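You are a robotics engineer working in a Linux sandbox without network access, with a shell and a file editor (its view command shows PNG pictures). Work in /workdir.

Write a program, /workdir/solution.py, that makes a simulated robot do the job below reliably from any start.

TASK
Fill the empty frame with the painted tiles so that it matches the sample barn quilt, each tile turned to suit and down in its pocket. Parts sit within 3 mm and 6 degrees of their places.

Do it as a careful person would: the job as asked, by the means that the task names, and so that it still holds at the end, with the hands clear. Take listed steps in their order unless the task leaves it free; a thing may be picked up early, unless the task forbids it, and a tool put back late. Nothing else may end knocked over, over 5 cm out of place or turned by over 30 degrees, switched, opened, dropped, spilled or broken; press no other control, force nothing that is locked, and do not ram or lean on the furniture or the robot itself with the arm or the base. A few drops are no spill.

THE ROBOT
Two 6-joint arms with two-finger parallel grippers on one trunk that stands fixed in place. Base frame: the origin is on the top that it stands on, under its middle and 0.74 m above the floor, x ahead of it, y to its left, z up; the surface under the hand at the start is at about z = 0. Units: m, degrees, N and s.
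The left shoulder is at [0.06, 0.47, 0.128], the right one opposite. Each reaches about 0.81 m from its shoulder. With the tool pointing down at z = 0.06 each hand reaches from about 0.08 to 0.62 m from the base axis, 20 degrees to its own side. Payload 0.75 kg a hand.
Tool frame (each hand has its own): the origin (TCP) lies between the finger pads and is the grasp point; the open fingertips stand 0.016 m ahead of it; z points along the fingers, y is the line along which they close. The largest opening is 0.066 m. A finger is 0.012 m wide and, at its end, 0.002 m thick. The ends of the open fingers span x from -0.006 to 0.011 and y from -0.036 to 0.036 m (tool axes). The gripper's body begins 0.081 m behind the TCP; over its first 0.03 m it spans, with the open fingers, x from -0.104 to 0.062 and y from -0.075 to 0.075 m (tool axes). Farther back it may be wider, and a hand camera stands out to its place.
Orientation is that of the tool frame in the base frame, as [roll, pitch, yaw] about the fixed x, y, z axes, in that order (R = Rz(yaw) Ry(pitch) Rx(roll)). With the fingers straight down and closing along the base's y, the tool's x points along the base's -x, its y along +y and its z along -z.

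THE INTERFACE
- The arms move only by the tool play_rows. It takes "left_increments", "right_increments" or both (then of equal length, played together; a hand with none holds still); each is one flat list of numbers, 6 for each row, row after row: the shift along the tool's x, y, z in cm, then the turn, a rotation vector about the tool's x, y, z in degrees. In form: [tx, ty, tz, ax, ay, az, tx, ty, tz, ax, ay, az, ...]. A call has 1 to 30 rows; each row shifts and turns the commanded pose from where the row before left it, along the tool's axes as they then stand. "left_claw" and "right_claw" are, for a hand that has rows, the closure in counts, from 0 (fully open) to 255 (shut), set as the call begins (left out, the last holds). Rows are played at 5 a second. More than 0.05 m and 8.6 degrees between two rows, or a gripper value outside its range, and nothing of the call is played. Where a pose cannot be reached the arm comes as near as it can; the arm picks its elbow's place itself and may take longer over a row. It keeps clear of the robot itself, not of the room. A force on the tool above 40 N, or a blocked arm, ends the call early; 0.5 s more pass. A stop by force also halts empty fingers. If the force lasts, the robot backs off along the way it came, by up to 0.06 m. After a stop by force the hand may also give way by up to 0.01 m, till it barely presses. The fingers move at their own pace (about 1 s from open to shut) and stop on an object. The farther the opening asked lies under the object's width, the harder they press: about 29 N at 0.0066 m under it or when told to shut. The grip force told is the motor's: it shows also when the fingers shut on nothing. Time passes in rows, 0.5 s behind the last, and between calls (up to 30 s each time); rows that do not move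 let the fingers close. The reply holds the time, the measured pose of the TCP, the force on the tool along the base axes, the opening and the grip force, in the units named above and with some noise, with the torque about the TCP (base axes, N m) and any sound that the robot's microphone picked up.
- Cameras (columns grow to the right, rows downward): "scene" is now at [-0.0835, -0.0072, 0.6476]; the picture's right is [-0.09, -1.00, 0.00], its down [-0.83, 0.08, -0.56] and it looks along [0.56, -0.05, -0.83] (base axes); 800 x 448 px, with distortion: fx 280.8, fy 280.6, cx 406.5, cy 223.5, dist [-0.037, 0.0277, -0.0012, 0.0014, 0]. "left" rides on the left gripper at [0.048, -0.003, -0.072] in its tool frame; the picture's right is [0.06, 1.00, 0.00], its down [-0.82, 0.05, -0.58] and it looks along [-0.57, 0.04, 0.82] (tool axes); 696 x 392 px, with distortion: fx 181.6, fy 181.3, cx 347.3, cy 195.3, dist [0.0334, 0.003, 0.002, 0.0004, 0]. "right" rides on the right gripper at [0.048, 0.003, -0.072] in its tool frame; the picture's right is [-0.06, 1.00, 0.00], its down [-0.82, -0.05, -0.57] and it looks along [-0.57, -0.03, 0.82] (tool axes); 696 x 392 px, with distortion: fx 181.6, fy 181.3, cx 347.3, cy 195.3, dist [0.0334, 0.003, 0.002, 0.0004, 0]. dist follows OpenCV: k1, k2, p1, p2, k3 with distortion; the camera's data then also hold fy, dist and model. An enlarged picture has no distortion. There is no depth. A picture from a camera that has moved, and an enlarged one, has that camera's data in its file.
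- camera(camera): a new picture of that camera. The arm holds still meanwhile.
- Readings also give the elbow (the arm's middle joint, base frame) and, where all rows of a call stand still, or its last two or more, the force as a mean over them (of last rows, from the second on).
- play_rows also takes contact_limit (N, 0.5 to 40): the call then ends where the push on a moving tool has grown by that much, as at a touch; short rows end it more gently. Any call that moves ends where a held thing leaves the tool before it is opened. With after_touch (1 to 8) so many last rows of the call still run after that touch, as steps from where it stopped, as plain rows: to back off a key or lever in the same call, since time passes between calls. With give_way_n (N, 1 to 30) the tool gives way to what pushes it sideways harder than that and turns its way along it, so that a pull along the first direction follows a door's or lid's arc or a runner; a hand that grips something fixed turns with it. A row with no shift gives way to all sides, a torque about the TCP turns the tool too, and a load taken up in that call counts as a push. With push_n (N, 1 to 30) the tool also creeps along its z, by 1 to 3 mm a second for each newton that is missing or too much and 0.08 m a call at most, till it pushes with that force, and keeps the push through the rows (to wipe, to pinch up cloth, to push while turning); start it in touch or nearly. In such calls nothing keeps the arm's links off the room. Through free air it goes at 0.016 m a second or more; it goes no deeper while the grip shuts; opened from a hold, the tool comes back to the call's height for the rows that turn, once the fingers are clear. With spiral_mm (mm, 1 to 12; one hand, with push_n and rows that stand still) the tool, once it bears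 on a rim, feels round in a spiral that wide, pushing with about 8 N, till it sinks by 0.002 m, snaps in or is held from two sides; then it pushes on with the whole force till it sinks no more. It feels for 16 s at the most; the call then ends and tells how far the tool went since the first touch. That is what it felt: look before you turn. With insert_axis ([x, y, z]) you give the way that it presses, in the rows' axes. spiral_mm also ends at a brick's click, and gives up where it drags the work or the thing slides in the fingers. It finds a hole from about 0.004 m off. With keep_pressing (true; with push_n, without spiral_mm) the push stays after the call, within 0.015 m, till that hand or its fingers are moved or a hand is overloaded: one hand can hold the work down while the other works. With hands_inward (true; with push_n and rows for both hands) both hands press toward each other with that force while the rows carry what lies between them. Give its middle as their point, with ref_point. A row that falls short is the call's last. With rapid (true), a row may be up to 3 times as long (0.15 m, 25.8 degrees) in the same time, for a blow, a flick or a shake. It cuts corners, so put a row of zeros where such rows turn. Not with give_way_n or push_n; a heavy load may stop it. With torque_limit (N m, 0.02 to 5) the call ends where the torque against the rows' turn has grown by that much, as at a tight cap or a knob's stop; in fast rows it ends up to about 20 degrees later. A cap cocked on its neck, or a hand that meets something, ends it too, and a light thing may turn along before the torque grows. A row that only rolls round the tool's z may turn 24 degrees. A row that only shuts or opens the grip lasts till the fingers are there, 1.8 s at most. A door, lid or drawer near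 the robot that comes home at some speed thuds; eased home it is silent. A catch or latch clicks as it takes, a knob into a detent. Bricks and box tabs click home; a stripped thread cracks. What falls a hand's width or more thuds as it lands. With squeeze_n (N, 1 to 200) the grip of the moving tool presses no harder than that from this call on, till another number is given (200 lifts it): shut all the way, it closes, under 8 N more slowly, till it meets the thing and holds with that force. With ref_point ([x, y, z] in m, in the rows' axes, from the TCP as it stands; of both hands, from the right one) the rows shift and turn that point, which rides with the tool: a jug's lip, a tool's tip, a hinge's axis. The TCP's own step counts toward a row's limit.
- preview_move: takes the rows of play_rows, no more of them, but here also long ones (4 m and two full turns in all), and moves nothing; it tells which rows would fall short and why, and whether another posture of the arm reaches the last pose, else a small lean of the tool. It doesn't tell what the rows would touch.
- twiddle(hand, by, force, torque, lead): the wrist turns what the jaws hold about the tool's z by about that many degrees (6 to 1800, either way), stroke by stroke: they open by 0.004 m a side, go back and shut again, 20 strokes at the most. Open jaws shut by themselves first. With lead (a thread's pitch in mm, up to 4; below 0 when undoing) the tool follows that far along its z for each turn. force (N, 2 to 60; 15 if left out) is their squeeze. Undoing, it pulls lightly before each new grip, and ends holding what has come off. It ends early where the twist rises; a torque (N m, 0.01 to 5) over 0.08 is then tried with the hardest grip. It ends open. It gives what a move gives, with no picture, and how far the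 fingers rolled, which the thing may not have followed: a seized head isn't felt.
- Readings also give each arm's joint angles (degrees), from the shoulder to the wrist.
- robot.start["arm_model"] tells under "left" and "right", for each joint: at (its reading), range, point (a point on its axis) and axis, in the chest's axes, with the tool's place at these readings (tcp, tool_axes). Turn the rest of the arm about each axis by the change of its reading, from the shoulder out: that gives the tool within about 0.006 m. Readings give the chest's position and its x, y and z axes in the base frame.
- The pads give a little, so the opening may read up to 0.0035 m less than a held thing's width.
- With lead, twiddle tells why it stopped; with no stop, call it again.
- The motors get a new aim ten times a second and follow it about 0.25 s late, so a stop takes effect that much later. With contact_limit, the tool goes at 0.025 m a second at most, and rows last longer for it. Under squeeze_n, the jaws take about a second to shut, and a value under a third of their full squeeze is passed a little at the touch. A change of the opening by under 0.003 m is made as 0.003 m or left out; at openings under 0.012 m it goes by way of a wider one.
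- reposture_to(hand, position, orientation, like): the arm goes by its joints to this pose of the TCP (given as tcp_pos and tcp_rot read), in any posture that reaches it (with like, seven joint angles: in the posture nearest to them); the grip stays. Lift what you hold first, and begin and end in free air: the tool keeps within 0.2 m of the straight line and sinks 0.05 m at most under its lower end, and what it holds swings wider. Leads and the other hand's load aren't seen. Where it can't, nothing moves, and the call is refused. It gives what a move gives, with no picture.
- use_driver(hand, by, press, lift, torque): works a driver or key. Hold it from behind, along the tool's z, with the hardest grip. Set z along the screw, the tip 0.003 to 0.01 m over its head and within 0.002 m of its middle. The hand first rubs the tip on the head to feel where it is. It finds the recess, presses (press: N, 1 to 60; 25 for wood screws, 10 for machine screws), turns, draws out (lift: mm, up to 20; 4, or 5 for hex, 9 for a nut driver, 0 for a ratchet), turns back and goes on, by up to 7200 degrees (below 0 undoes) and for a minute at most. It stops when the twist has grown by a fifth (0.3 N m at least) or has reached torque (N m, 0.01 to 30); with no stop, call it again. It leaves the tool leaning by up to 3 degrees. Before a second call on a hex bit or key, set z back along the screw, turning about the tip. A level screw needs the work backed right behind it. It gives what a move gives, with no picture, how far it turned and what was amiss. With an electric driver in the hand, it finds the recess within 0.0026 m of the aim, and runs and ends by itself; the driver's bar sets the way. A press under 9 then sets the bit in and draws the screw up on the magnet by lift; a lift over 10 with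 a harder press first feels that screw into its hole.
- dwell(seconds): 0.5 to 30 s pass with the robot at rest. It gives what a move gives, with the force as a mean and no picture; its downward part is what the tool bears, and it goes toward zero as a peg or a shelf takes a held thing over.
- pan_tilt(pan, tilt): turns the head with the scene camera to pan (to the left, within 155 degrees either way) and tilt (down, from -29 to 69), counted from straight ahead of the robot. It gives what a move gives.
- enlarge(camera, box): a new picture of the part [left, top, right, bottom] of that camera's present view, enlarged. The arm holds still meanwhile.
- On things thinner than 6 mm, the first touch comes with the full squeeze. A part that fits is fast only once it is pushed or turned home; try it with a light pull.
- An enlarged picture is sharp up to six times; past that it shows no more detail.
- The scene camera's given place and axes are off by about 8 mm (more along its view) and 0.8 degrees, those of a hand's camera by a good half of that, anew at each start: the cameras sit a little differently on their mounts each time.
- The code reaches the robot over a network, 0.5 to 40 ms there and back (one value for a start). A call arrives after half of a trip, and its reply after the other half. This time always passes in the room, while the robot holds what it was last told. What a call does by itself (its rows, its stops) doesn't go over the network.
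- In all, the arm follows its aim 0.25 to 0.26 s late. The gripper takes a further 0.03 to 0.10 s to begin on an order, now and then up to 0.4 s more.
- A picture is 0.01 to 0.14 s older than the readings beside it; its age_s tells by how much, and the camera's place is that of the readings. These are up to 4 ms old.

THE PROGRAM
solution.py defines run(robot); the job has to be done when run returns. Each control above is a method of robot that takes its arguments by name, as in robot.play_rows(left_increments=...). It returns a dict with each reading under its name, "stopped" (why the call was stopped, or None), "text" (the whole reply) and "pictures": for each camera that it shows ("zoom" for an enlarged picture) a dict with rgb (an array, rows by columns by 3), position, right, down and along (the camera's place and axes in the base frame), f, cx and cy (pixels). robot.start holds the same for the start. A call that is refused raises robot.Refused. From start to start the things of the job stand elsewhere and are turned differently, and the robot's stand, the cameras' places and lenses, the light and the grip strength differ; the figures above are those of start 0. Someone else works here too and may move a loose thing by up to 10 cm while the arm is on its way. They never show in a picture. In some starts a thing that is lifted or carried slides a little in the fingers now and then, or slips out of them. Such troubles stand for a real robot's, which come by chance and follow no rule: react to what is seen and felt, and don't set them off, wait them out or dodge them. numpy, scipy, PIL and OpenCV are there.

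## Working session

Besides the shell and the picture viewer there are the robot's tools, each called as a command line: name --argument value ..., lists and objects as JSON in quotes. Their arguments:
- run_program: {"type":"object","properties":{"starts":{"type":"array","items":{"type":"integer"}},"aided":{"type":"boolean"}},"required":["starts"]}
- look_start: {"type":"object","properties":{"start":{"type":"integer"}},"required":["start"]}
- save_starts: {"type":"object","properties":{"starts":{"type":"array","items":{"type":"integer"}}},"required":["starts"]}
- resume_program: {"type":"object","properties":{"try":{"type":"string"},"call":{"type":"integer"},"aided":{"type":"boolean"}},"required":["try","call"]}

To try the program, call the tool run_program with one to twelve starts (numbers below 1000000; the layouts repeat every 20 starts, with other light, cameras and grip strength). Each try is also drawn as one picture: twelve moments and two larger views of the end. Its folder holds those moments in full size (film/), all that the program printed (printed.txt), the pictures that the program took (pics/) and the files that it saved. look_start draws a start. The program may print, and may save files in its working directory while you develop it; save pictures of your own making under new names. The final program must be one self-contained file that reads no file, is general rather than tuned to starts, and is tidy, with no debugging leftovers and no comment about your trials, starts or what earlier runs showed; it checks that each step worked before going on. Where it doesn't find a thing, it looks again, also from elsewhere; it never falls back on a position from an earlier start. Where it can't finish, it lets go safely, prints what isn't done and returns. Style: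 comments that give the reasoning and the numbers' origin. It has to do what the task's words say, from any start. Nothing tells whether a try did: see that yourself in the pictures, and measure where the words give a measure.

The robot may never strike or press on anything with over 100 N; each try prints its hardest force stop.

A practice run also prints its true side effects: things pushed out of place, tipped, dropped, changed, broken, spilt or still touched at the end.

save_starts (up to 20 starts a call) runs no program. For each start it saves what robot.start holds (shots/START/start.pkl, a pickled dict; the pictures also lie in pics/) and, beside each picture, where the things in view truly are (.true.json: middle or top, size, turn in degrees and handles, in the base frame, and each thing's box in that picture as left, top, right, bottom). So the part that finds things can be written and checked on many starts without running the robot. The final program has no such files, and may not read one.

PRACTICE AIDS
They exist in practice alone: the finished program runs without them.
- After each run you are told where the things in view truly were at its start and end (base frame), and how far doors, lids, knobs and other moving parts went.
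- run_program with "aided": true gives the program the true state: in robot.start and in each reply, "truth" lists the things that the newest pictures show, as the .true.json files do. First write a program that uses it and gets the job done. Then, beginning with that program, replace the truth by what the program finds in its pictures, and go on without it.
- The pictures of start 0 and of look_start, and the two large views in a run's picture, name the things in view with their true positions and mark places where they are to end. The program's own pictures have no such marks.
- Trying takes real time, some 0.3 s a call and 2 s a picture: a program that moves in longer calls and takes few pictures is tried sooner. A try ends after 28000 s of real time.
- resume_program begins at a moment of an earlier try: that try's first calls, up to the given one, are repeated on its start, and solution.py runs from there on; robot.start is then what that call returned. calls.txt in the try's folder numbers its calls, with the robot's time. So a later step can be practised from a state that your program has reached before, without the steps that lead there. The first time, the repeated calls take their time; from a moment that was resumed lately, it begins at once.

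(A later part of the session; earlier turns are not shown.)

run_program --starts '[0,3,10,16]'

```text
start 0: the program ran to its end; ended at 1267 s after 610 calls; force stops 0; side effects: none; picture: runs/011_start0/film.png
truly, at the start (base frame, m): pink and yellow tile middle [0.281, 0.244, 0.018], turned -145.0 degrees; pink and yellow tile middle [0.524, 0.286, 0.015], turned 60.0 degrees; pink and yellow tile middle [0.493, -0.071, 0.018], turned 133.0 degrees; pink and yellow tile middle [0.22, 0.109, 0.018], turned 107.0 degrees; teal and cream tile middle [0.367, 0.231, 0.018], turned -87.0 degrees; teal and cream tile middle [0.412, 0.072, 0.018], turned -69.0 degrees; teal and cream tile middle [0.213, -0.309, 0.018], turned 128.0 degrees; teal and cream tile middle [0.363, -0.338, 0.018], turned -42.0 degrees; blue and cream tile middle [0.519, -0.325, 0.016], turned 172.0 degrees; blue and cream tile middle [0.502, 0.095, 0.018], turned -73.0 degrees; blue and cream tile middle [0.326, -0.215, 0.018], turned -95.0 degrees; blue and cream tile middle [0.295, 0.127, 0.018], turned -24.0 degrees; red and cream tile middle [0.45, 0.331, 0.017], turned -163.0 degrees; red and cream tile middle [0.479, -0.425, 0.018], turned -176.0 degrees; red and cream tile middle [0.181, -0.225, 0.015], turned -119.0 degrees; red and cream tile middle [0.454, -0.144, 0.018], turned 0.0 degrees
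truly, at the end (base frame, m): pink and yellow tile middle [0.295, -0.052, 0.024], turned 180.0 degrees; pink and yellow tile middle [0.339, -0.052, 0.024], turned 90.0 degrees; pink and yellow tile middle [0.295, -0.096, 0.024], turned -90.0 degrees; pink and yellow tile middle [0.338, -0.096, 0.024], turned 0.0 degrees; teal and cream tile middle [0.251, -0.053, 0.024], turned 180.0 degrees; teal and cream tile middle [0.295, -0.14, 0.024], turned -90.0 degrees; teal and cream tile middle [0.383, -0.096, 0.024], turned 0.0 degrees; teal and cream tile middle [0.338, -0.008, 0.024], turned 90.0 degrees; blue and cream tile middle [0.339, -0.141, 0.024], turned 180.0 degrees; blue and cream tile middle [0.295, -0.008, 0.024], turned 0.0 degrees; blue and cream tile middle [0.383, -0.053, 0.024], turned -90.0 degrees; blue and cream tile middle [0.251, -0.096, 0.024], turned 90.0 degrees; red and cream tile middle [0.383, -0.008, 0.024], turned 180.0 degrees; red and cream tile middle [0.251, -0.008, 0.024], turned -90.0 degrees; red and cream tile middle [0.383, -0.141, 0.024], turned 90.0 degrees; red and cream tile middle [0.251, -0.14, 0.024], turned 0.0 degrees
146 Looking again: the tile does not lie flat in its pocket
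170 Looking again: the tile does not lie flat in its pocket
198 Looking again: the tile does not lie flat in its pocket
252 Looking again: the tile does not sit in the fingers
410 Looking again: the fingers did not get down beside the tile
610 The quilt is complete.
calls 610 real 4116 cpu 90 INSERT 19 SETDOWN 3 RUB 10 INSPECT 8 survey 9

start 3: the program ran to its end; ended at 1021 s after 457 calls; force stops 0; side effects: none; picture: runs/011_start3/film.png
truly, at the start (base frame, m): pink and yellow tile middle [0.443, 0.206, 0.018], turned -78.0 degrees; pink and yellow tile middle [0.498, -0.006, 0.018], turned 15.0 degrees; pink and yellow tile middle [0.468, -0.194, 0.018], turned 167.0 degrees; pink and yellow tile middle [0.377, 0.183, 0.018], turned 172.0 degrees; teal and cream tile middle [0.353, 0.341, 0.015], turned 36.0 degrees; teal and cream tile middle [0.27, 0.169, 0.018], turned -162.0 degrees; teal and cream tile middle [0.196, -0.299, 0.018], turned -51.0 degrees; teal and cream tile middle [0.37, -0.307, 0.018], turned 13.0 degrees; blue and cream tile middle [0.375, -0.231, 0.018], turned -96.0 degrees; blue and cream tile middle [0.177, 0.173, 0.014], turned 99.0 degrees; blue and cream tile middle [0.5, -0.462, 0.018], turned 152.0 degrees; blue and cream tile middle [0.31, 0.065, 0.018], turned 96.0 degrees; red and cream tile middle [0.426, 0.333, 0.016], turned -118.0 degrees; red and cream tile middle [0.309, -0.218, 0.018], turned 135.0 degrees; red and cream tile middle [0.516, -0.274, 0.017], turned 157.0 degrees; red and cream tile middle [0.511, -0.358, 0.018], turned 42.0 degrees
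truly, at the end (base frame, m): pink and yellow tile middle [0.444, 0.207, 0.018], turned -78.0 degrees; pink and yellow tile middle [0.499, -0.005, 0.018], turned 15.0 degrees; pink and yellow tile middle [0.469, -0.193, 0.018], turned 167.0 degrees; pink and yellow tile middle [0.378, 0.184, 0.018], turned 173.0 degrees; teal and cream tile middle [0.145, -0.007, 0.009], turned 91.0 degrees; teal and cream tile middle [0.271, 0.17, 0.018], turned -162.0 degrees; teal and cream tile middle [0.342, -0.007, 0.028], turned 90.0 degrees; teal and cream tile middle [0.385, -0.095, 0.024], turned 0.0 degrees; blue and cream tile middle [0.385, -0.051, 0.024], turned -90.0 degrees; blue and cream tile middle [0.176, 0.174, 0.014], turned 98.0 degrees; blue and cream tile middle [0.501, -0.461, 0.018], turned 152.0 degrees; blue and cream tile middle [0.311, 0.066, 0.018], turned 97.0 degrees; red and cream tile middle [0.426, 0.335, 0.016], turned -116.0 degrees; red and cream tile middle [0.31, -0.217, 0.018], turned 135.0 degrees; red and cream tile middle [0.385, -0.007, 0.024], turned -180.0 degrees; red and cream tile middle [0.147, -0.095, 0.009], turned -180.0 degrees
128 Looking again: the tile does not lie flat in its pocket
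152 Looking again: the tile does not lie flat in its pocket
180 Looking again: the tile does not lie flat in its pocket
258 Looking again: the tile does not lie flat in its pocket
333 Looking again: the left arm cannot reach
396 Looking again: the tile does not lie flat in its pocket
423 Looking again: the blue tile is not where it was
429 Looking again: the blue tile is not where it was
436 Looking again: the blue tile is not where it was
442 Looking again: the blue tile is not where it was
449 Looking again: the blue tile is not where it was
455 Looking again: the blue tile is not where it was
457 Not done: pockets (row, column) [(0, 0), (0, 1), (0, 2), (0, 3), (1, 0), (1, 1), (1, 2), (1, 3), (2, 0), (2, 1), (2, 2), (2, 3), (3, 0), (3, 1), (3, 2), (3, 3)].
calls 457 real 3302 cpu 128 INSERT 8 SETDOWN 4 RUB 15 INSPECT 6 survey 15

start 10: the program ran to its end; ended at 960 s after 447 calls; force stops 0; side effects: none; picture: runs/011_start10/film.png
truly, at the start (base frame, m): pink and yellow tile middle [0.286, 0.28, 0.018], turned 71.0 degrees; pink and yellow tile middle [0.318, 0.397, 0.018], turned 80.0 degrees; pink and yellow tile middle [0.267, -0.357, 0.018], turned -59.0 degrees; pink and yellow tile middle [0.473, 0.285, 0.018], turned 62.0 degrees; teal and cream tile middle [0.461, -0.076, 0.018], turned -128.0 degrees; teal and cream tile middle [0.395, 0.301, 0.018], turned -177.0 degrees; teal and cream tile middle [0.478, -0.347, 0.018], turned 116.0 degrees; teal and cream tile middle [0.178, -0.228, 0.015], turned -122.0 degrees; blue and cream tile middle [0.479, 0.066, 0.018], turned -85.0 degrees; blue and cream tile middle [0.246, 0.358, 0.018], turned -3.0 degrees; blue and cream tile middle [0.471, -0.166, 0.018], turned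 168.0 degrees; blue and cream tile middle [0.447, 0.42, 0.018], turned -171.0 degrees; red and cream tile middle [0.272, 0.166, 0.018], turned -174.0 degrees; red and cream tile middle [0.366, -0.328, 0.018], turned -124.0 degrees; red and cream tile middle [0.387, -0.118, 0.018], turned -162.0 degrees; red and cream tile middle [0.391, -0.218, 0.018], turned 102.0 degrees
truly, at the end (base frame, m): pink and yellow tile middle [0.339, 0.046, 0.024], turned 90.0 degrees; pink and yellow tile middle [0.295, 0.046, 0.024], turned -180.0 degrees; pink and yellow tile middle [0.295, 0.002, 0.024], turned -90.0 degrees; pink and yellow tile middle [0.339, 0.001, 0.024], turned 0.0 degrees; teal and cream tile middle [0.295, -0.043, 0.024], turned -90.0 degrees; teal and cream tile middle [0.339, 0.089, 0.024], turned 90.0 degrees; teal and cream tile middle [0.251, 0.045, 0.024], turned -180.0 degrees; teal and cream tile middle [0.383, 0.002, 0.024], turned 0.0 degrees; blue and cream tile middle [0.383, 0.045, 0.024], turned -90.0 degrees; blue and cream tile middle [0.295, 0.09, 0.024], turned 0.0 degrees; blue and cream tile middle [0.339, -0.043, 0.024], turned -180.0 degrees; blue and cream tile middle [0.251, 0.002, 0.024], turned 90.0 degrees; red and cream tile middle [0.383, 0.089, 0.024], turned -180.0 degrees; red and cream tile middle [0.383, -0.042, 0.024], turned 90.0 degrees; red and cream tile middle [0.251, 0.089, 0.024], turned -90.0 degrees; red and cream tile middle [0.251, -0.043, 0.024], turned 0.0 degrees
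397 Looking again: the tile does not lie flat in its pocket
404 Looking again: the teal tile is not where it was
410 Looking again: the teal tile is not where it was
417 Looking again: the pink tile is not where it was
424 Looking again: the teal tile is not where it was
431 Looking again: the teal tile is not where it was
438 Looking again: the blue tile is not where it was
445 Looking again: the pink tile is not where it was
447 Not done: pockets (row, column) [(0, 1), (1, 0), (1, 1), (1, 2), (1, 3), (2, 0), (2, 1), (2, 2), (2, 3), (3, 0), (3, 1), (3, 2), (3, 3)].
calls 447 real 3044 cpu 66 INSERT 16 SETDOWN 0 RUB 4 INSPECT 14 survey 10

start 16: the program ran to its end; ended at 855 s after 421 calls; force stops 0; side effects: none; picture: runs/011_start16/film.png
truly, at the start (base frame, m): pink and yellow tile middle [0.408, 0.387, 0.015], turned -138.0 degrees; pink and yellow tile middle [0.358, 0.2, 0.018], turned -98.0 degrees; pink and yellow tile middle [0.477, -0.029, 0.018], turned -5.0 degrees; pink and yellow tile middle [0.52, 0.201, 0.016], turned -123.0 degrees; teal and cream tile middle [0.179, 0.177, 0.015], turned -9.0 degrees; teal and cream tile middle [0.483, 0.36, 0.018], turned 67.0 degrees; teal and cream tile middle [0.355, -0.328, 0.018], turned 60.0 degrees; teal and cream tile middle [0.186, -0.279, 0.016], turned -171.0 degrees; blue and cream tile middle [0.492, -0.438, 0.015], turned -147.0 degrees; blue and cream tile middle [0.178, 0.265, 0.015], turned -140.0 degrees; blue and cream tile middle [0.337, -0.422, 0.018], turned 48.0 degrees; blue and cream tile middle [0.341, 0.28, 0.018], turned -176.0 degrees; red and cream tile middle [0.432, 0.201, 0.018], turned 113.0 degrees; red and cream tile middle [0.419, -0.437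, 0.015], turned -161.0 degrees; red and cream tile middle [0.467, -0.258, 0.018], turned -101.0 degrees; red and cream tile middle [0.261, -0.358, 0.018], turned 178.0 degrees
truly, at the end (base frame, m): pink and yellow tile middle [0.295, -0.002, 0.024], turned 180.0 degrees; pink and yellow tile middle [0.339, -0.003, 0.024], turned 90.0 degrees; pink and yellow tile middle [0.34, -0.046, 0.024], turned 0.0 degrees; pink and yellow tile middle [0.296, -0.047, 0.024], turned -90.0 degrees; teal and cream tile middle [0.252, -0.002, 0.024], turned -180.0 degrees; teal and cream tile middle [0.339, 0.042, 0.024], turned 90.0 degrees; teal and cream tile middle [0.384, -0.046, 0.024], turned 0.0 degrees; teal and cream tile middle [0.295, -0.091, 0.024], turned -90.0 degrees; blue and cream tile middle [0.384, -0.002, 0.024], turned -90.0 degrees; blue and cream tile middle [0.296, 0.042, 0.024], turned 0.0 degrees; blue and cream tile middle [0.339, -0.091, 0.024], turned 180.0 degrees; blue and cream tile middle [0.251, -0.046, 0.024], turned 90.0 degrees; red and cream tile middle [0.383, 0.041, 0.024], turned 180.0 degrees; red and cream tile middle [0.251, -0.091, 0.024], turned 0.0 degrees; red and cream tile middle [0.251, 0.042, 0.024], turned -90.0 degrees; red and cream tile middle [0.383, -0.091, 0.024], turned 90.0 degrees
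198 Looking again: the pink tile is not where it was
313 Looking again: the tile does not lie flat in its pocket
339 Looking again: the tile does not lie flat in its pocket
421 The quilt is complete.
calls 421 real 2858 cpu 47 INSERT 16 SETDOWN 0 RUB 9 INSPECT 2 survey 5
```

View /workdir/runs/011_start16/film.png

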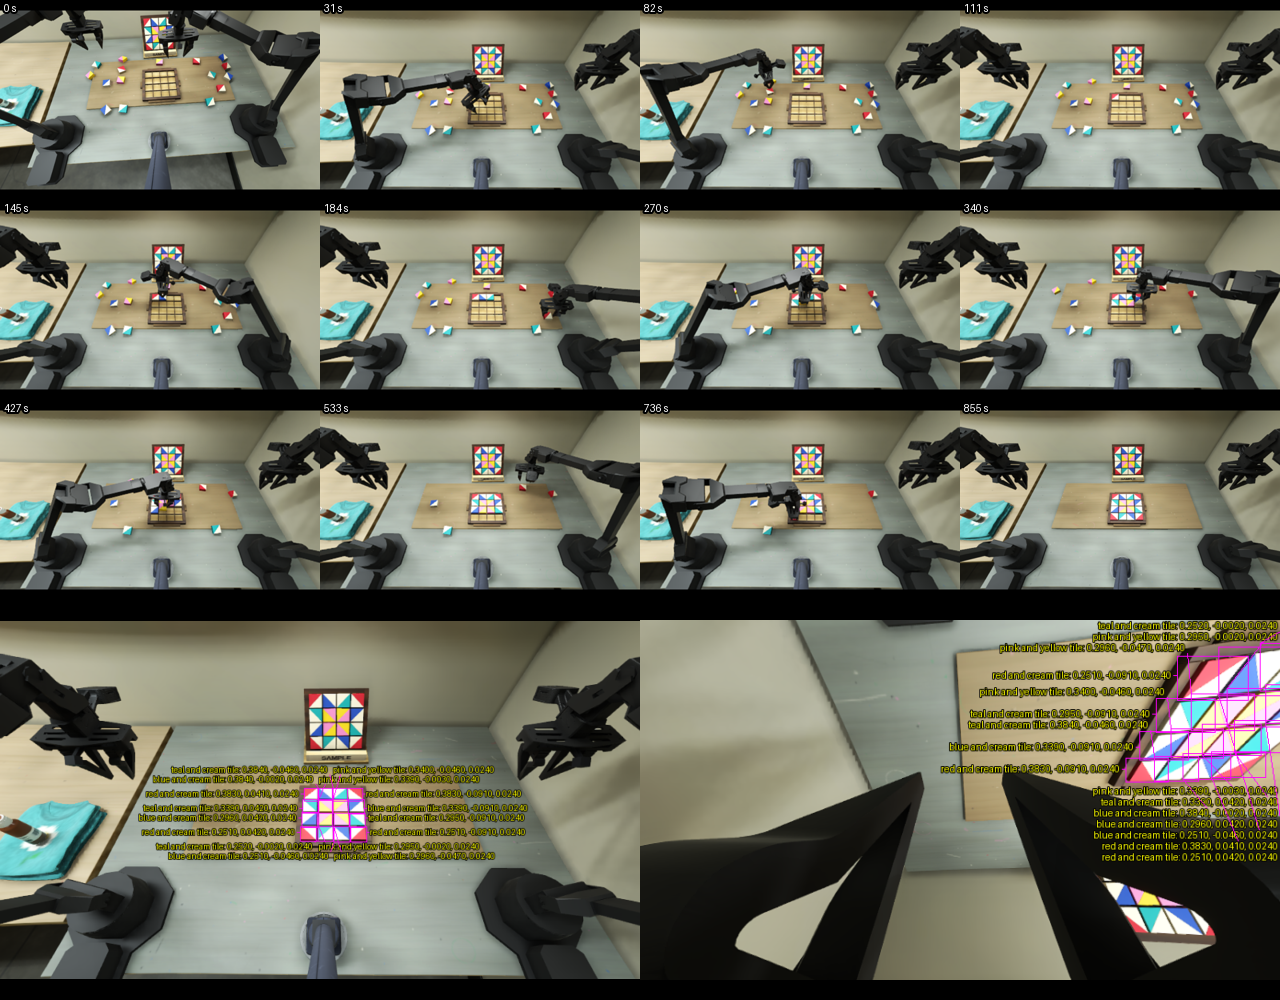

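```bash
cd /workdir; grep -v "move\|claw" runs/011_start16/trace.txt | cut -c1-170 | sed -n 1,140p
```

```text
8 fingers True [ 50.06  -3.41 -93.28]
10   frame l 0.86 332 [ 1.8 15.4 -3.5  3.1  1.4  0.1]
12   frame l 0.88 315 [-4.2 -4.6 -0.3 -0.1  0.3 -0.3]
14   frame l 0.85 224 [-0.4  0.4 -0.5  0.1 -0.3  0. ]
17   frame l 0.77 190 [ 0.2  0.5 -0.7  0.1  0.7 -0.1]
19 cal [-12.2   0.1   1.3   0.   -0.3   0.8] [-0.02 -0.04  0.54 -3.45] [ 3.2  1.1  0.2  0.2 -0.1  0.9] [-0.34 -0.38 -1.6 ] band [0. 0. 0. 0. 0. 0. 0. 0. 0. 0. 0. 0.]
21 fingers True [ 41.43   1.33 -79.82]
23   frame r 0.87 319 [ 6.  -8.8 -1.4 -0.6  0.1 -3. ]
25   frame r 0.87 324 [-5.2  3.7  0.4 -0.   0.7  0.2]
27   frame r 0.84 220 [-0.7  1.6 -0.  -0.1 -0.2 -0. ]
30   frame r 0.92 190 [-0.2 -0.3 -0.1 -0.   0.   0.1]
31 cal [-2.4  0.5 -0.2 -0.  -0.  -0.1] [ 0.42 -1.17  0.35 -0.33] [ 3.4  0.2  0.3  0.3  0.2 -3.1] [-0.24 -0.26 -0.29] band [0. 0. 0. 0. 0. 0. 0. 0. 0. 0. 0. 0.]
33 survey 0 16 p530,203,24/15 p366,202,25/1 r439,203,25/1 p482,-28,27/1 b183,269,21/14 p414,390,25/13 t493,363,24/1 t182,179,23/13 b348,282,26/0 t187,-276,23/21 r267,-358
33 PICK left red [439. 203.  25.] tilt 1 0 0 t 70.2
35     tile 0.0 0 [0. 0. 0. 0. 0. 0.] z 25.4
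35     tile 0.98 65 [-1.1  0.3  2.2 -1.4  1.6  4.7] z 27.5
37     tile 0.98 65 [ 0.2 -0.1 -0.2  0.2 -0.6  0.1] z 27.3
39 INSERT (0, 0) yaw 0
41     tile 1.0 53 [ 0.7  0.2  2.1  0.1  0.1 -0.4] z 63.9
41   held [-0.2  0.1 -7.2] change [-0.6  0.1 -2.2 -0.1  0.1  0.3] feet [30.9 28.9 31.  33. ]
41   frame l 0.94 138 [-0.1  1.8  0.  -0.  -0.1  0. ]
45     tile 1.0 41 [-0.2 -0.1  0.5  0.1  0.4  0. ] z 35.8
45   held [-0.1  0.1 -7.6] change [ 0.2 -0.1 -0.4 -0.1  0.4 -0.1] feet [3.1 0.6 2.6 5. ]
48     tile 1.0 54 [ 0.2 -0.5  0.3 -0.3 -0.6 -0. ] z 33.5
48 PICK right blue [ 497. -440.   23.] tilt 13 0 0 t 106.4
51     tile 0.27 22 [  6.5  11.5 -23.4   9.2  25.8  -0. ] z -0.7
51     tile 1.0 66 [-1.4 -0.   1.7  1.2  1.5 -2.1] z 24.3
53     tile 1.0 66 [-0.1  0.1 -0.4  0.1 -0.5 -0.2] z 23.9
56 INSERT (0, 1) yaw 90
59     tile 0.95 53 [ 0.3  0.   0.4 -0.1 -0.3  0. ] z 71.7
59   held [-0.2 -0.3 -6.2] change [-0.  -0.3 -0.4  0.3  0.1 -0. ] feet [39.2 40.8 38.3 36.7]
59   frame r 0.91 119 [-0.8  0.4 -0.6  0.  -0.1  0.2]
65     tile 0.98 42 [-0.1 -0.1  0.4 -1.7  0.1  0.1] z 34.8
65   held [-0.1 -0.2 -6.7] change [ 0.   0.1 -0.4 -0.1  1.7 -0. ] feet [1.5 3.4 2.2 0.2]
68     tile 1.0 52 [ 0.5  0.7 -0.2  0.5 -0.1  0. ] z 33.0
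68 PICK right teal [ 355. -323.   32.] tilt 0 1 0 t 145.0
70     tile 0.97 64 [ 1.3 -0.7 -5.5  0.  -0.5 -0.3] z 26.5
72     tile 0.94 62 [ 0.3  0.1 -0.2 -0.6  0.3 -0.1] z 26.4
74 INSERT (0, 2) yaw -90
76     tile 1.0 54 [-0.2 -0.2  0.7  0.2 -0.5  0. ] z 65.1
76   held [-0.3 -0.2 -8.4] change [-0.2 -0.2 -0.7 -0.5  0.2 -0. ] feet [34.1 31.8 30.1 32.4]
76   frame r 0.94 103 [-0.5 -1.   0.1  0.1 -0.1  0. ]
80     tile 1.0 43 [-0.  -0.  -0.  -0.2  0.1  0. ] z 36.3
80   held [-0.3 -0.2 -8.3] change [-0.  -0.   0.   0.1 -0.2 -0. ] feet [5.3 3.4 1.4 3.4]
83     tile 1.0 53 [ 0.  -0.   0.1 -0.4  0.8  0.7] z 33.3
83 PICK right red [ 267. -358.   22.] tilt 2 0 0 t 173.9
85     tile 0.97 64 [-0.4 -0.6  4.6  1.6  0.6 -2.3] z 26.5
87     tile 0.95 63 [-0.2 -0.  -0.2  0.  -0.3 -0. ] z 26.3
89 INSERT (0, 3) yaw -90
91     tile 0.98 55 [-0.2 -0.8  0.7  0.4 -0.   0.1] z 64.3
91   held [ 0.2 -0.2 -5.8] change [-0.8 -0.2 -0.7 -0.   0.4 -0.1] feet [31.1 29.1 31.5 33.5]
91   frame r 0.89 84 [-0.1 -0.5 -0.2 -0.1 -0.2  0. ]
95     tile 1.0 43 [-0.  -0.   0.  -0.2  0.1 -0.1] z 35.0
95   held [ 0.1 -0.2 -5.9] change [-0.  -0.  -0.   0.1 -0.2  0.1] feet [2.1 0.1 2.1 4.1]
98     tile 0.96 52 [ 0.2 -0.5  0.  -0.4  0.1  0.1] z 33.1
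98 PICK left teal [493. 363.  24.] tilt 1 1 0 t 202.4
101     tile 0.95 63 [-1.2  1.4  4.5 -1.1  0.1 -4.8] z 28.1
103     tile 0.94 62 [-0.9  0.  -0.9 -0.4  0.2 -0. ] z 27.2
105 INSERT (1, 0) yaw 0
108     tile 0.95 52 [ 0.4  0.1  1.3  0.3 -0.1  0.2] z 65.1
108   held [ 0.2  0.  -6.6] change [-0.4  0.  -1.2 -0.3 -0.1 -0.2] feet [32.1 34.2 32.3 30.1]
108   frame l 0.92 131 [-0.1 -0.3  0.6 -0.1 -0.1  0.2]
112     tile 0.98 40 [-0.   0.1  0.1  0.2 -0.   0. ] z 34.6
112   held [ 0.2  0.1 -6.7] change [ 0.   0.  -0.1 -0.2 -0.  -0. ] feet [ 1.5  3.4  1.8 -0.1]
115     tile 1.0 54 [ 0.3 -0.4  0.5 -0.4 -0.5 -0.1] z 33.4
115 PICK left pink [366. 202.  25.] tilt 1 0 0 t 239.1
117     tile 0.98 65 [-0.5 -1.   2.5 -0.   0.4 -2.2] z 27.0
119     tile 0.95 63 [ 0.   0.3 -0.1 -0.2 -0.5 -0.1] z 27.0
121 INSERT (1, 1) yaw -90
124     tile 1.0 55 [-0.   0.5  1.5  0.5  0.1  0.1] z 64.7
124   held [ 0.4  0.1 -6.2] change [ 0.6  0.1 -1.5  0.1  0.5 -0. ] feet [29.6 31.6 34.  32. ]
124   frame l 0.89 96 [ 0.   0.3  0.1 -0.1 -0.1  0.3]
131     tile 1.0 45 [-0.2  0.4  0.8 -2.8 -1.5  0. ] z 39.7
131   held [ 0.8 -0.1 -7. ] change [ 0.4 -0.1 -0.8 -1.5 -2.8 -0.3] feet [5.3 8.6 8.3 5. ]
133     tile 1.0 54 [ 0.  -0.1 -0.1  0.1  0.   0. ] z 60.5
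133   held [ 0.7 -0.  -6.8] change [-0.1  0.   0.1  0.   0.1 -0. ] feet [26.1 29.2 29.  26. ]
133   frame l 0.88 92 [ 0.2  0.  -0.5 -0.1 -0.1  0.3]
139     tile 1.0 43 [-0.  -0.   0.1  1.2  0.2 -0.2] z 35.5
139   held [ 0.7 -0.1 -6.9] change [-0.  -0.  -0.1  0.2  1.2  0.2] feet [0.2 2.5 4.9 2.7]
142     tile 0.96 52 [-0.4  0.   1.1  0.4 -0.  -0.2] z 34.3
142 PICK right pink [482. -28.  27.] tilt 1 1 20 t 283.9
146     tile 1.0 50 [-0.3 -0.5  0.3  0.1 -1.7 -5.3] z 27.4
148     tile 1.0 50 [-0.2  0.1 -0.7 -0.2  0.1 -0. ] z 26.7
151 INSERT (1, 2) yaw -90
153     tile 0.97 37 [-0.2 -0.1  0.6  0.4  0.6 -0.1] z 63.7
153   held [ 1.7 -0.2 -5.9] change [ 0.1 -0.2 -0.6  0.5  0.4  0.3] feet [31.1 28.8 30.5 32.7]
153   frame r 0.84 83 [ 0.3  0.5  0.1  0.  -0.3  0.3]
159     tile 1.0 38 [-0.1  0.1  0.3 -2.1  0.  -0.3] z 34.1
159   held [ 1.9 -0.3 -6.1] change [ 0.2 -0.1 -0.2 -0.1 -2.1  0.1] feet [ 0.4 -0.4  1.9  2.7]
162     tile 1.0 50 [-0.5  0.1  0.3  0.6 -1.4  0.1] z 33.7
162 PICK right blue [ 340. -420.   28.] tilt 0 0 0 t 322.7
164     tile 0.35 23 [ -1.1  -0.6 -11.   -0.4  11.   -0.5] z 16.6
164     tile 1.0 66 [-0.6  0.4 -0.9  0.3  0.6 -0.6] z 26.7
166     tile 1.0 66 [-0.2  0.1  0.1 -0.2  0.1  0. ] z 26.8
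168 INSERT (1, 3) yaw 0
171     tile 0.96 52 [ 0.7 -0.3  0.8 -0.1 -0.1  0.2] z 62.2
171   held [-0.9 -0.2 -6.1] change [-0.7 -0.2 -0.8  0.1 -0.1 -0.2] feet [29.2 31.3 29.2 27.1]
171   frame r 0.93 66 [ 0.5  0.2 -0.2 -0.  -0.1  0. ]
175     tile 1.0 41 [ 0.  -0.   0.3  0.2  1.9  0.1] z 34.4
175   held [-1.  -0.2 -6.4] change [-0.1  0.  -0.3 -0.2  1.9  0. ] feet [ 0.7  2.9  2.1 -0.1]
178     tile 1.0 54 [-0.2 -0.4  0.2  0.2 -0.3 -0. ] z 33.2
178 PICK left blue [183. 269.  21.] tilt 14 0 0 t 351.1
181     tile 0.33 22 [  0.8  -5.5   1.2 -33.  -15.   15.3] z 21.7
181     tile 0.98 65 [-1.5 -1.1  2.6 -0.2  1.2  2.8] z 23.1
183     tile 0.94 62 [-0.1  0.4 -0.  -0.3 -0.4 -0.1] z 23.1
185 INSERT (2, 0) yaw 180
188     tile 1.0 53 [ 0.6  0.1  1.8  0.9  0.1 -0.1] z 64.4
188   held [-0.1  0.  -6.5] change [ 0.7  0.  -1.8  0.9 -0.1  0.1] feet [29.6 31.3 33.3 31.7]
188   frame l 0.89 83 [-0.6  0.8  0.2  0.1 -0.2 -0. ]
192     tile 1.0 41 [ 0.1 -0.   0.2  0.1  0.3 -0.1] z 35.4
192   held [-0.   0.1 -6.7] change [ 0.1  0.  -0.2  0.1 -0.3  0.1] feet [0.5 2.4 4.3 2.4]
195     tile 0.98 53 [-0.1  0.3  0.7  0.4 -0.  -0.1] z 33.8
195 PICK left pink [414. 390.  25.] tilt 13 0 0 t 390.5
198     tile 0.0 0 [0. 0. 0. 0. 0. 0.] z 25.0
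198 PRINT Looking again: the pink tile is not where it was
200     headtile 0.96 50 [ 0.   0.4 -0.1 -0.3 -0.1 -0.2] z 32.9
200     headtile 0.96 50 [ 0.3  0.9 -0.   0.1 -0.  -0.2] z 33.0
200     headtile 0.96 50 [ 0.3  1.1  0.  -0.2 -0.   0. ] z 33.0
200     headtile 0.91 50 [ 0.   0.5 -0.1  0.5 -0.3  0.2] z 32.9
200     headtile 0.96 50 [-0.3  0.8 -0.1 -0.4 -0.3 -0.2] z 32.9
200     headtile 0.98 51 [-0.5  0.5 -0.  -0.1 -0.4 -0.1] z 33.0
200     headtile 0.96 52 [ 0.3  1.3  0.1  0.1 -0.1 -0.1] z 33.1
200     headtile 0.96 53 [-0.3  0.4 -0.2  0.4 -0.2  0.1] z 32.8
200     headtile 0.98 52 [-0.3  1.2 -0.2 -0.6  0.1 -0. ] z 32.8
202 survey 9 7 p530,203,24/15 p452,422,21/0 b348,282,26/1 t182,179,23/13 t187,-276,23/20 r475,-258,23/1 r424,-440,22/13
202 PICK left pink [452. 422.  21.] tilt 0 0 0 t 404.7
204     tile 1.0 66 [ 0.3  0.  -2.7  0.8 -0.3  5.1] z 18.7
206     tile 0.97 64 [-0.   0.4  0.2  0.2  0.2  0.2] z 18.9
208 INSERT (2, 1) yaw 0
211     tile 0.87 47 [-0.4  0.3  0.7 -0.6 -0.  -0. ] z 62.2
211   held [-0.6  0.3 -6.2] change [ 0.3  0.3 -0.7  0.6 -0.  -0. ] feet [29.3 31.1 29.2 27.4]
211   frame l 0.93 118 [-0.2  0.6 -0.1 -0.1 -0.2 -0.1]
218     tile 0.95 41 [-0.2  0.   0.9 -1.8  0.2 -0.2] z 40.9
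218   held [-0.5  0.4 -7. ] change [ 0.1  0.1 -0.9  1.9  0.2  0.1] feet [8.8 9.2 7.1 6.6]
220     tile 0.96 51 [ 0.   0.1 -0.1 -0.2 -0.2  0.1] z 59.2
220   held [-0.5  0.5 -6.9] change [-0.   0.1  0.1  0.2 -0.2 -0.1] feet [27.  27.5 25.4 24.9]
220   frame l 0.96 117 [-0.   0.2 -0.1 -0.1 -0.2 -0.1]
224     tile 0.98 41 [ 0.1 -0.2  0.4 -0.2  2.3  0.1] z 35.0
224   held [-0.6  0.4 -7.4] change [-0.1 -0.1 -0.5  0.2  2.3  0.1] feet [1.2 3.3 2.9 0.7]
227     tile 0.98 53 [-0.5 -0.3  1.  -0.1 -0.2 -0.3] z 33.8
```

```bash
cd /workdir; awk '$1>=280 && $1<=375' runs/011_start16/trace.txt | grep -v headtile | cut -c1-170
```

```text
280   move r [257.  42.  40.] err [ 0.7  0.3 -0.   0.2 -0.1 -0. ] el 45 F [1.2, 2.0, 3.0] gap 38.9 fine 
281   move r [255.  44.  26.] err [ 0.3  0.5  3.1  0.9 -0.4 -0.2] el 48 F [-3.2, -7.9, 4.1] gap 38.9 fine T
282     tile 1.0 41 [-0.7  0.   0.7  0.2 -8.   0.5] z 37.4
282   held [-2.3 -0.2 -7.7] change [-0.7  0.  -0.7  0.3  8.  -0.2] feet [8.1 0.2 1.4 9.3]
283   move r [256.  44.  57.] err [-0.3  0.5 -0.8 -0.  -0.1  0.2] el 44 F [3.0, 6.6, -3.8] gap 38.9  T
284     tile 1.0 53 [-0.2  0.  -0.3 -0.2 -0.   0. ] z 64.2
284   held [-2.5 -0.2 -7.4] change [-0.1 -0.   0.3 -0.2  0.  -0. ] feet [34.8 27.  28.3 36.2]
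284   frame r 1.0 39 [ 0.4  0.7 -0.1 -0.  -0.  -0.2]
285   move r [257.  43.  48.] err [ 2.2 -0.9  0.4  0.1 -0.3 -0. ] el 35 F [-2.5, -5.0, -0.6] gap 38.9 fine 
286   move r [257.  43.  48.] err [ 0.8 -2.4 -8.2 -0.3 -0.  -0. ] el 37 F [3.5, 8.0, 1.5] gap 38.9 fine 
287   move r [257.  43.  39.] err [ 0.4 -2.4 -4.5 -0.3  0.1 -0.1] el 38 F [-2.7, -5.7, -0.2] gap 38.9 fine 
288   move r [257.  43.  41.] err [ 1.1 -0.3 -0.8  0.2 -0.1 -0.1] el 37 F [-5.5, -12.3, -0.9] gap 38.9 fine 
289   move r [257.  43.  39.] err [ 1.  -0.6 -1.7  0.3 -0.1  0.1] el 38 F [-3.9, -8.8, -0.4] gap 38.9 fine 
290   move r [257.  43.  37.] err [ 1.6 -0.8 -2.   0.2 -0.3  0.2] el 38 F [1.8, 4.0, 1.2] gap 38.9 fine 
291   move r [256.  44.  26.] err [ 1.2 -0.4  3.6  0.2  0.1 -0.3] el 38 F [3.2, 6.6, 11.1] gap 38.9 fine T
292     tile 1.0 38 [-0.9 -0.1  0.9  0.3 -9.6  0.4] z 37.7
292   held [-3.5 -0.  -8.1] change [-1.1  0.2 -0.7  0.6  9.6  0.1] feet [ 8.7  0.   1.7 10.3]
293   claw 43 42.3 0.0 [257.4  44.2  29. ]
294   move r [257.  44.  57.] err [ 0.6 -2.3 -1.7 -0.2  0.   0.3] el 34 F [1.3, 3.1, -3.2] gap 43.0  T
295     tile 1.0 54 [  0.2   0.5   4.1  -0.2 -12.   -0.1] z 37.0
295 RUB [  0.5  -0.2   4.1 -12.    0.1  -0.1]
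296   move r [263.  44.  46.] err [-1.  -2.3 -0.1 -0.2 -0.1  0.1] el 34 F [-6.7, -12.0, -0.8] gap 13.8  
298   move r [263.  44.  30.] err [-2.4  2.5 10.8  0.7  0.3  0.6] el 34 F [-0.6, 0.7, 12.7] gap 13.8 fine T
299   move r [263.  44.  55.] err [ 0.2 -1.2 -6.8 -0.2  0.   0.2] el 32 F [2.7, 4.5, 0.3] gap 13.8  T
300   claw 50 49.9 0.0 [263.5  42.6  53.3]
301     tile 1.0 54 [  0.1   0.6   4.   -0.2 -11.9  -0.1] z 36.8
301 RUB [  0.6  -0.1   4.  -11.9   0.1  -0.1]
302   move r [263.  44.  46.] err [ 0.1 -2.2 -2.8 -0.3  0.  -0.2] el 32 F [-4.5, -10.7, -0.1] gap 13.8  
304   move r [263.  44.  30.] err [-2.4  4.  11.   1.7 -0.3  0.5] el 35 F [-2.3, -4.7, 11.0] gap 14.0 fine T
305   move r [263.  44.  55.] err [ 0.  -0.1  1.7  0.6 -0.3  0.1] el 31 F [-6.0, -12.5, -1.5] gap 13.8  T
306   claw 50 49.9 0.0 [263.8  42.8  56.6]
307     tile 1.0 54 [  0.1   0.6   4.   -0.1 -11.9  -0.1] z 36.7
307 RUB [  0.6  -0.1   4.  -11.9   0.   -0.1]
308   move r [263.  45.  46.] err [ 1.7  0.4  3.4  0.4 -0.3 -0.3] el 32 F [0.5, 0.7, 2.8] gap 13.8  
310   move r [263.  44.  30.] err [-1.   3.4 11.1  1.6 -0.4  0.2] el 36 F [3.6, 6.8, 14.4] gap 13.3 fine T
311   move r [263.  44.  55.] err [ 0.5 -0.2  0.1  0.5 -0.4 -0.1] el 32 F [-6.5, -12.4, -2.1] gap 13.8  T
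312   claw 50 49.9 0.1 [263.9  43.5  55.6]
313     tile 1.0 54 [ -0.1   0.6   4.   -0.3 -11.9  -0.1] z 36.8
313 PRINT Looking again: the tile does not lie flat in its pocket
315   move r [ 270. -420.  240.] err [ 0.  -1.2  2.6  0.1 -0.5 -0.2] el 110 F [1.2, -0.8, -2.9] gap 49.9  
318 survey 12 4 r259,45,33/14 b348,282,26/1 t182,179,23/13 r423,-439,23/13
318 INSPECT (3, 0)
320   move l [255.  43.  55.] err [-1.   0.3  1.4  0.1 -0.4 -0.1] el 83 F [0.4, -0.3, 3.5] gap 49.9  
321     tile 0.93 52 [  0.3   0.6   4.2   0.  -12.9  -0.2] z 37.6
321 RUB [  0.6  -0.3   4.2 -12.9  -0.1  -0.2]
322   move l [263.  44.  47.] err [-0.3  0.5 -0.6  0.2  0.   0. ] el 83 F [0.3, -0.4, 3.1] gap 13.8  
324   move l [262.  44.  30.] err [ 0.6 -6.6 11.  -1.1 -0.5  0.1] el 82 F [-2.5, 4.6, 11.8] gap 13.8 fine T
325   move l [262.  44.  55.] err [ 0.6 -0.2  0.2 -0.1  0.  -0. ] el 81 F [-0.1, -0.3, -3.6] gap 13.8  T
326   claw 50 49.9 0.1 [263.   43.4  56.1]
327     tile 0.93 67 [  0.1  -0.1   4.2  -0.1 -12.2   0. ] z 37.6
327 RUB [ -0.1  -0.1   4.2 -12.2   0.    0. ]
328   move l [263.  43.  47.] err [ 0.6 -1.6 -1.   0.1  0.1 -0. ] el 82 F [0.1, 0.2, 1.2] gap 13.8  
330   move l [263.  43.  30.] err [ 0.9 -6.2 11.2 -1.4 -0.6 -0.2] el 83 F [0.7, -2.4, 16.4] gap 13.6 fine T
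331   move l [263.  43.  55.] err [ 0.8  1.8 -1.1  0.3 -0.  -0.1] el 82 F [0.9, -1.6, -4.6] gap 13.8  T
332   claw 50 49.9 0.0 [263.8  45.3  54.6]
333     tile 0.89 64 [ -0.   -0.1   4.2  -0.2 -12.1  -0.8] z 37.8
333 RUB [ -0.1   0.    4.2 -12.1   0.1  -0.8]
334   move l [263.  43.  47.] err [ 1.7  0.8 -0.5 -0.1 -0.1  0.1] el 82 F [1.5, -1.7, 3.0] gap 13.8  
336   move l [263.  43.  31.] err [ 2.6 -4.5 11.5 -1.1 -0.4  0. ] el 82 F [-1.7, 1.8, 13.6] gap 13.6 fine T
337   move l [263.  43.  56.] err [ 0.6  0.8 -2.1  0.2  0.  -0.1] el 81 F [1.1, -1.2, -4.4] gap 13.8  T
338   claw 50 49.9 0.0 [263.1  43.9  54.3]
339     tile 0.9 65 [ -0.2  -0.1   4.2  -0.2 -12.3  -1.1] z 37.7
339 PRINT Looking again: the tile does not lie flat in its pocket
341   move l [270. 420. 240.] err [-2.4 -2.  -3.2  0.1  0.1  0.5] el 110 F [0.8, -0.8, -3.2] gap 49.9  
344 survey 12 4 r259,44,32/13 b348,282,26/1 t181,179,23/13 r424,-440,22/13
344 INSPECT (3, 0)
346   move l [255.  43.  55.] err [ 1.8  0.4  0.8  0.2 -0.1  0.1] el 82 F [0.3, -1.0, 3.4] gap 49.9  
347     tile 0.92 66 [ -0.2  -0.1   4.1   0.  -12.5  -1.4] z 37.6
347 RUB [ -0.1   0.2   4.1 -12.5  -0.1  -1.4]
348   move l [262.  43.  47.] err [ 0.8  1.5 -0.7  0.2 -0.1 -0.1] el 82 F [0.6, -0.8, 2.5] gap 13.8  
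350   move l [263.  43.  30.] err [ 0.3 -5.4 10.9 -1.1 -0.4 -0.1] el 82 F [-0.6, 1.4, 12.2] gap 13.8 fine T
351   move l [263.  43.  55.] err [ 1.3  1.  -1.3  0.  -0.   0.2] el 81 F [0.1, -3.2, -3.4] gap 13.8  T
352   claw 50 49.9 0.1 [264.   44.2  54.6]
353     tile 0.96 68 [ -0.5  -0.1   4.1  -0.  -12.3  -1.4] z 37.5
353 RUB [ -0.2   0.5   4.1 -12.3  -0.1  -1.4]
354   move l [263.  43.  46.] err [ 0.6  1.   0.4 -0.1 -0.2 -0. ] el 82 F [0.6, -0.9, 2.9] gap 13.8  
356   move l [263.  43.  30.] err [ 0.3 -5.9 11.3 -1.1 -0.3 -0.2] el 82 F [-3.3, 2.4, 14.1] gap 13.6 fine T
357   move l [263.  43.  55.] err [-0.5  0.5 -2.4  0.2 -0.   0.1] el 81 F [0.4, -2.4, -4.8] gap 13.8  T
358   claw 50 49.9 0.1 [262.5  43.6  53.2]
359     tile 0.94 68 [ -0.7   0.    4.2  -0.1 -12.1  -1.1] z 37.8
359 RUB [  0.    0.7   4.2 -12.1   0.   -1.1]
360   move l [262.  43.  47.] err [ 0.8  0.1 -1.  -0.  -0.2  0.1] el 82 F [1.0, -0.3, 2.5] gap 13.8  
362   move l [263.  43.  31.] err [ 0.6 -5.   3.6 -0.5 -0.1  0. ] el 82 F [-0.7, 0.8, 2.9] gap 13.8 fine T
363   move l [263.  43.  56.] err [ 0.4  0.8 -2.   0.3  0.2  0.1] el 81 F [0.7, -1.9, -4.2] gap 13.8  T
364   claw 50 49.9 0.1 [263.4  43.6  53.8]
365     tile 1.0 54 [-0.2  0.4  0.7  0.1 -0.3 -0.4] z 33.9
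365 PICK left teal [181. 179.  23.] tilt 13 0 0 t 741.3
367   move l [183. 179.  70.] err [ 1.9  1.  -1.5  0.1  0.  -0.2] el 123 F [2.6, -6.0, -2.6] gap 55.9  
368     tile 0.0 0 [0. 0. 0. 0. 0. 0.] z 23.1
368     tile 1.0 66 [-0.7  0.1  0.  -0.2 -2.1  4.3] z 23.2
369   move l [177. 178.  32.] err [-0.2  0.2 -0.9 -0.1  0.2  0.3] el 127 F [0.9, -0.7, 3.4] gap 55.9  
370     tile 1.0 66 [ 0.1 -0.3 -0.3 -0.3  0.1  0. ] z 22.8
371   move l [181. 178.  18.] err [ 0.5 -0.3  0.   0.3 -0.  -0. ] el 128 F [1.0, -0.8, 2.9] gap 55.9 fine 
372   claw 0 38.9 32.4 [182.1 178.2  16.6]
372 INSERT (3, 1) yaw 0
374   move l [256.   0.  57.] err [0.1 0.8 1.2 0.2 0.  0. ] el 64 F [0.9, -0.8, 2.5] gap 38.9  
375     tile 0.98 53 [ 0.8 -0.1  1.5  0.2  0.5  0.7] z 65.3
375   held [-1.4  0.  -7. ] change [-0.9  0.  -1.4 -0.3  0.6 -0.6] feet [32.  34.4 32.7 30.3]
375   frame l 0.94 50 [ 0.6 -0.7  0.3 -0.1 -0.1 -0.3]
```

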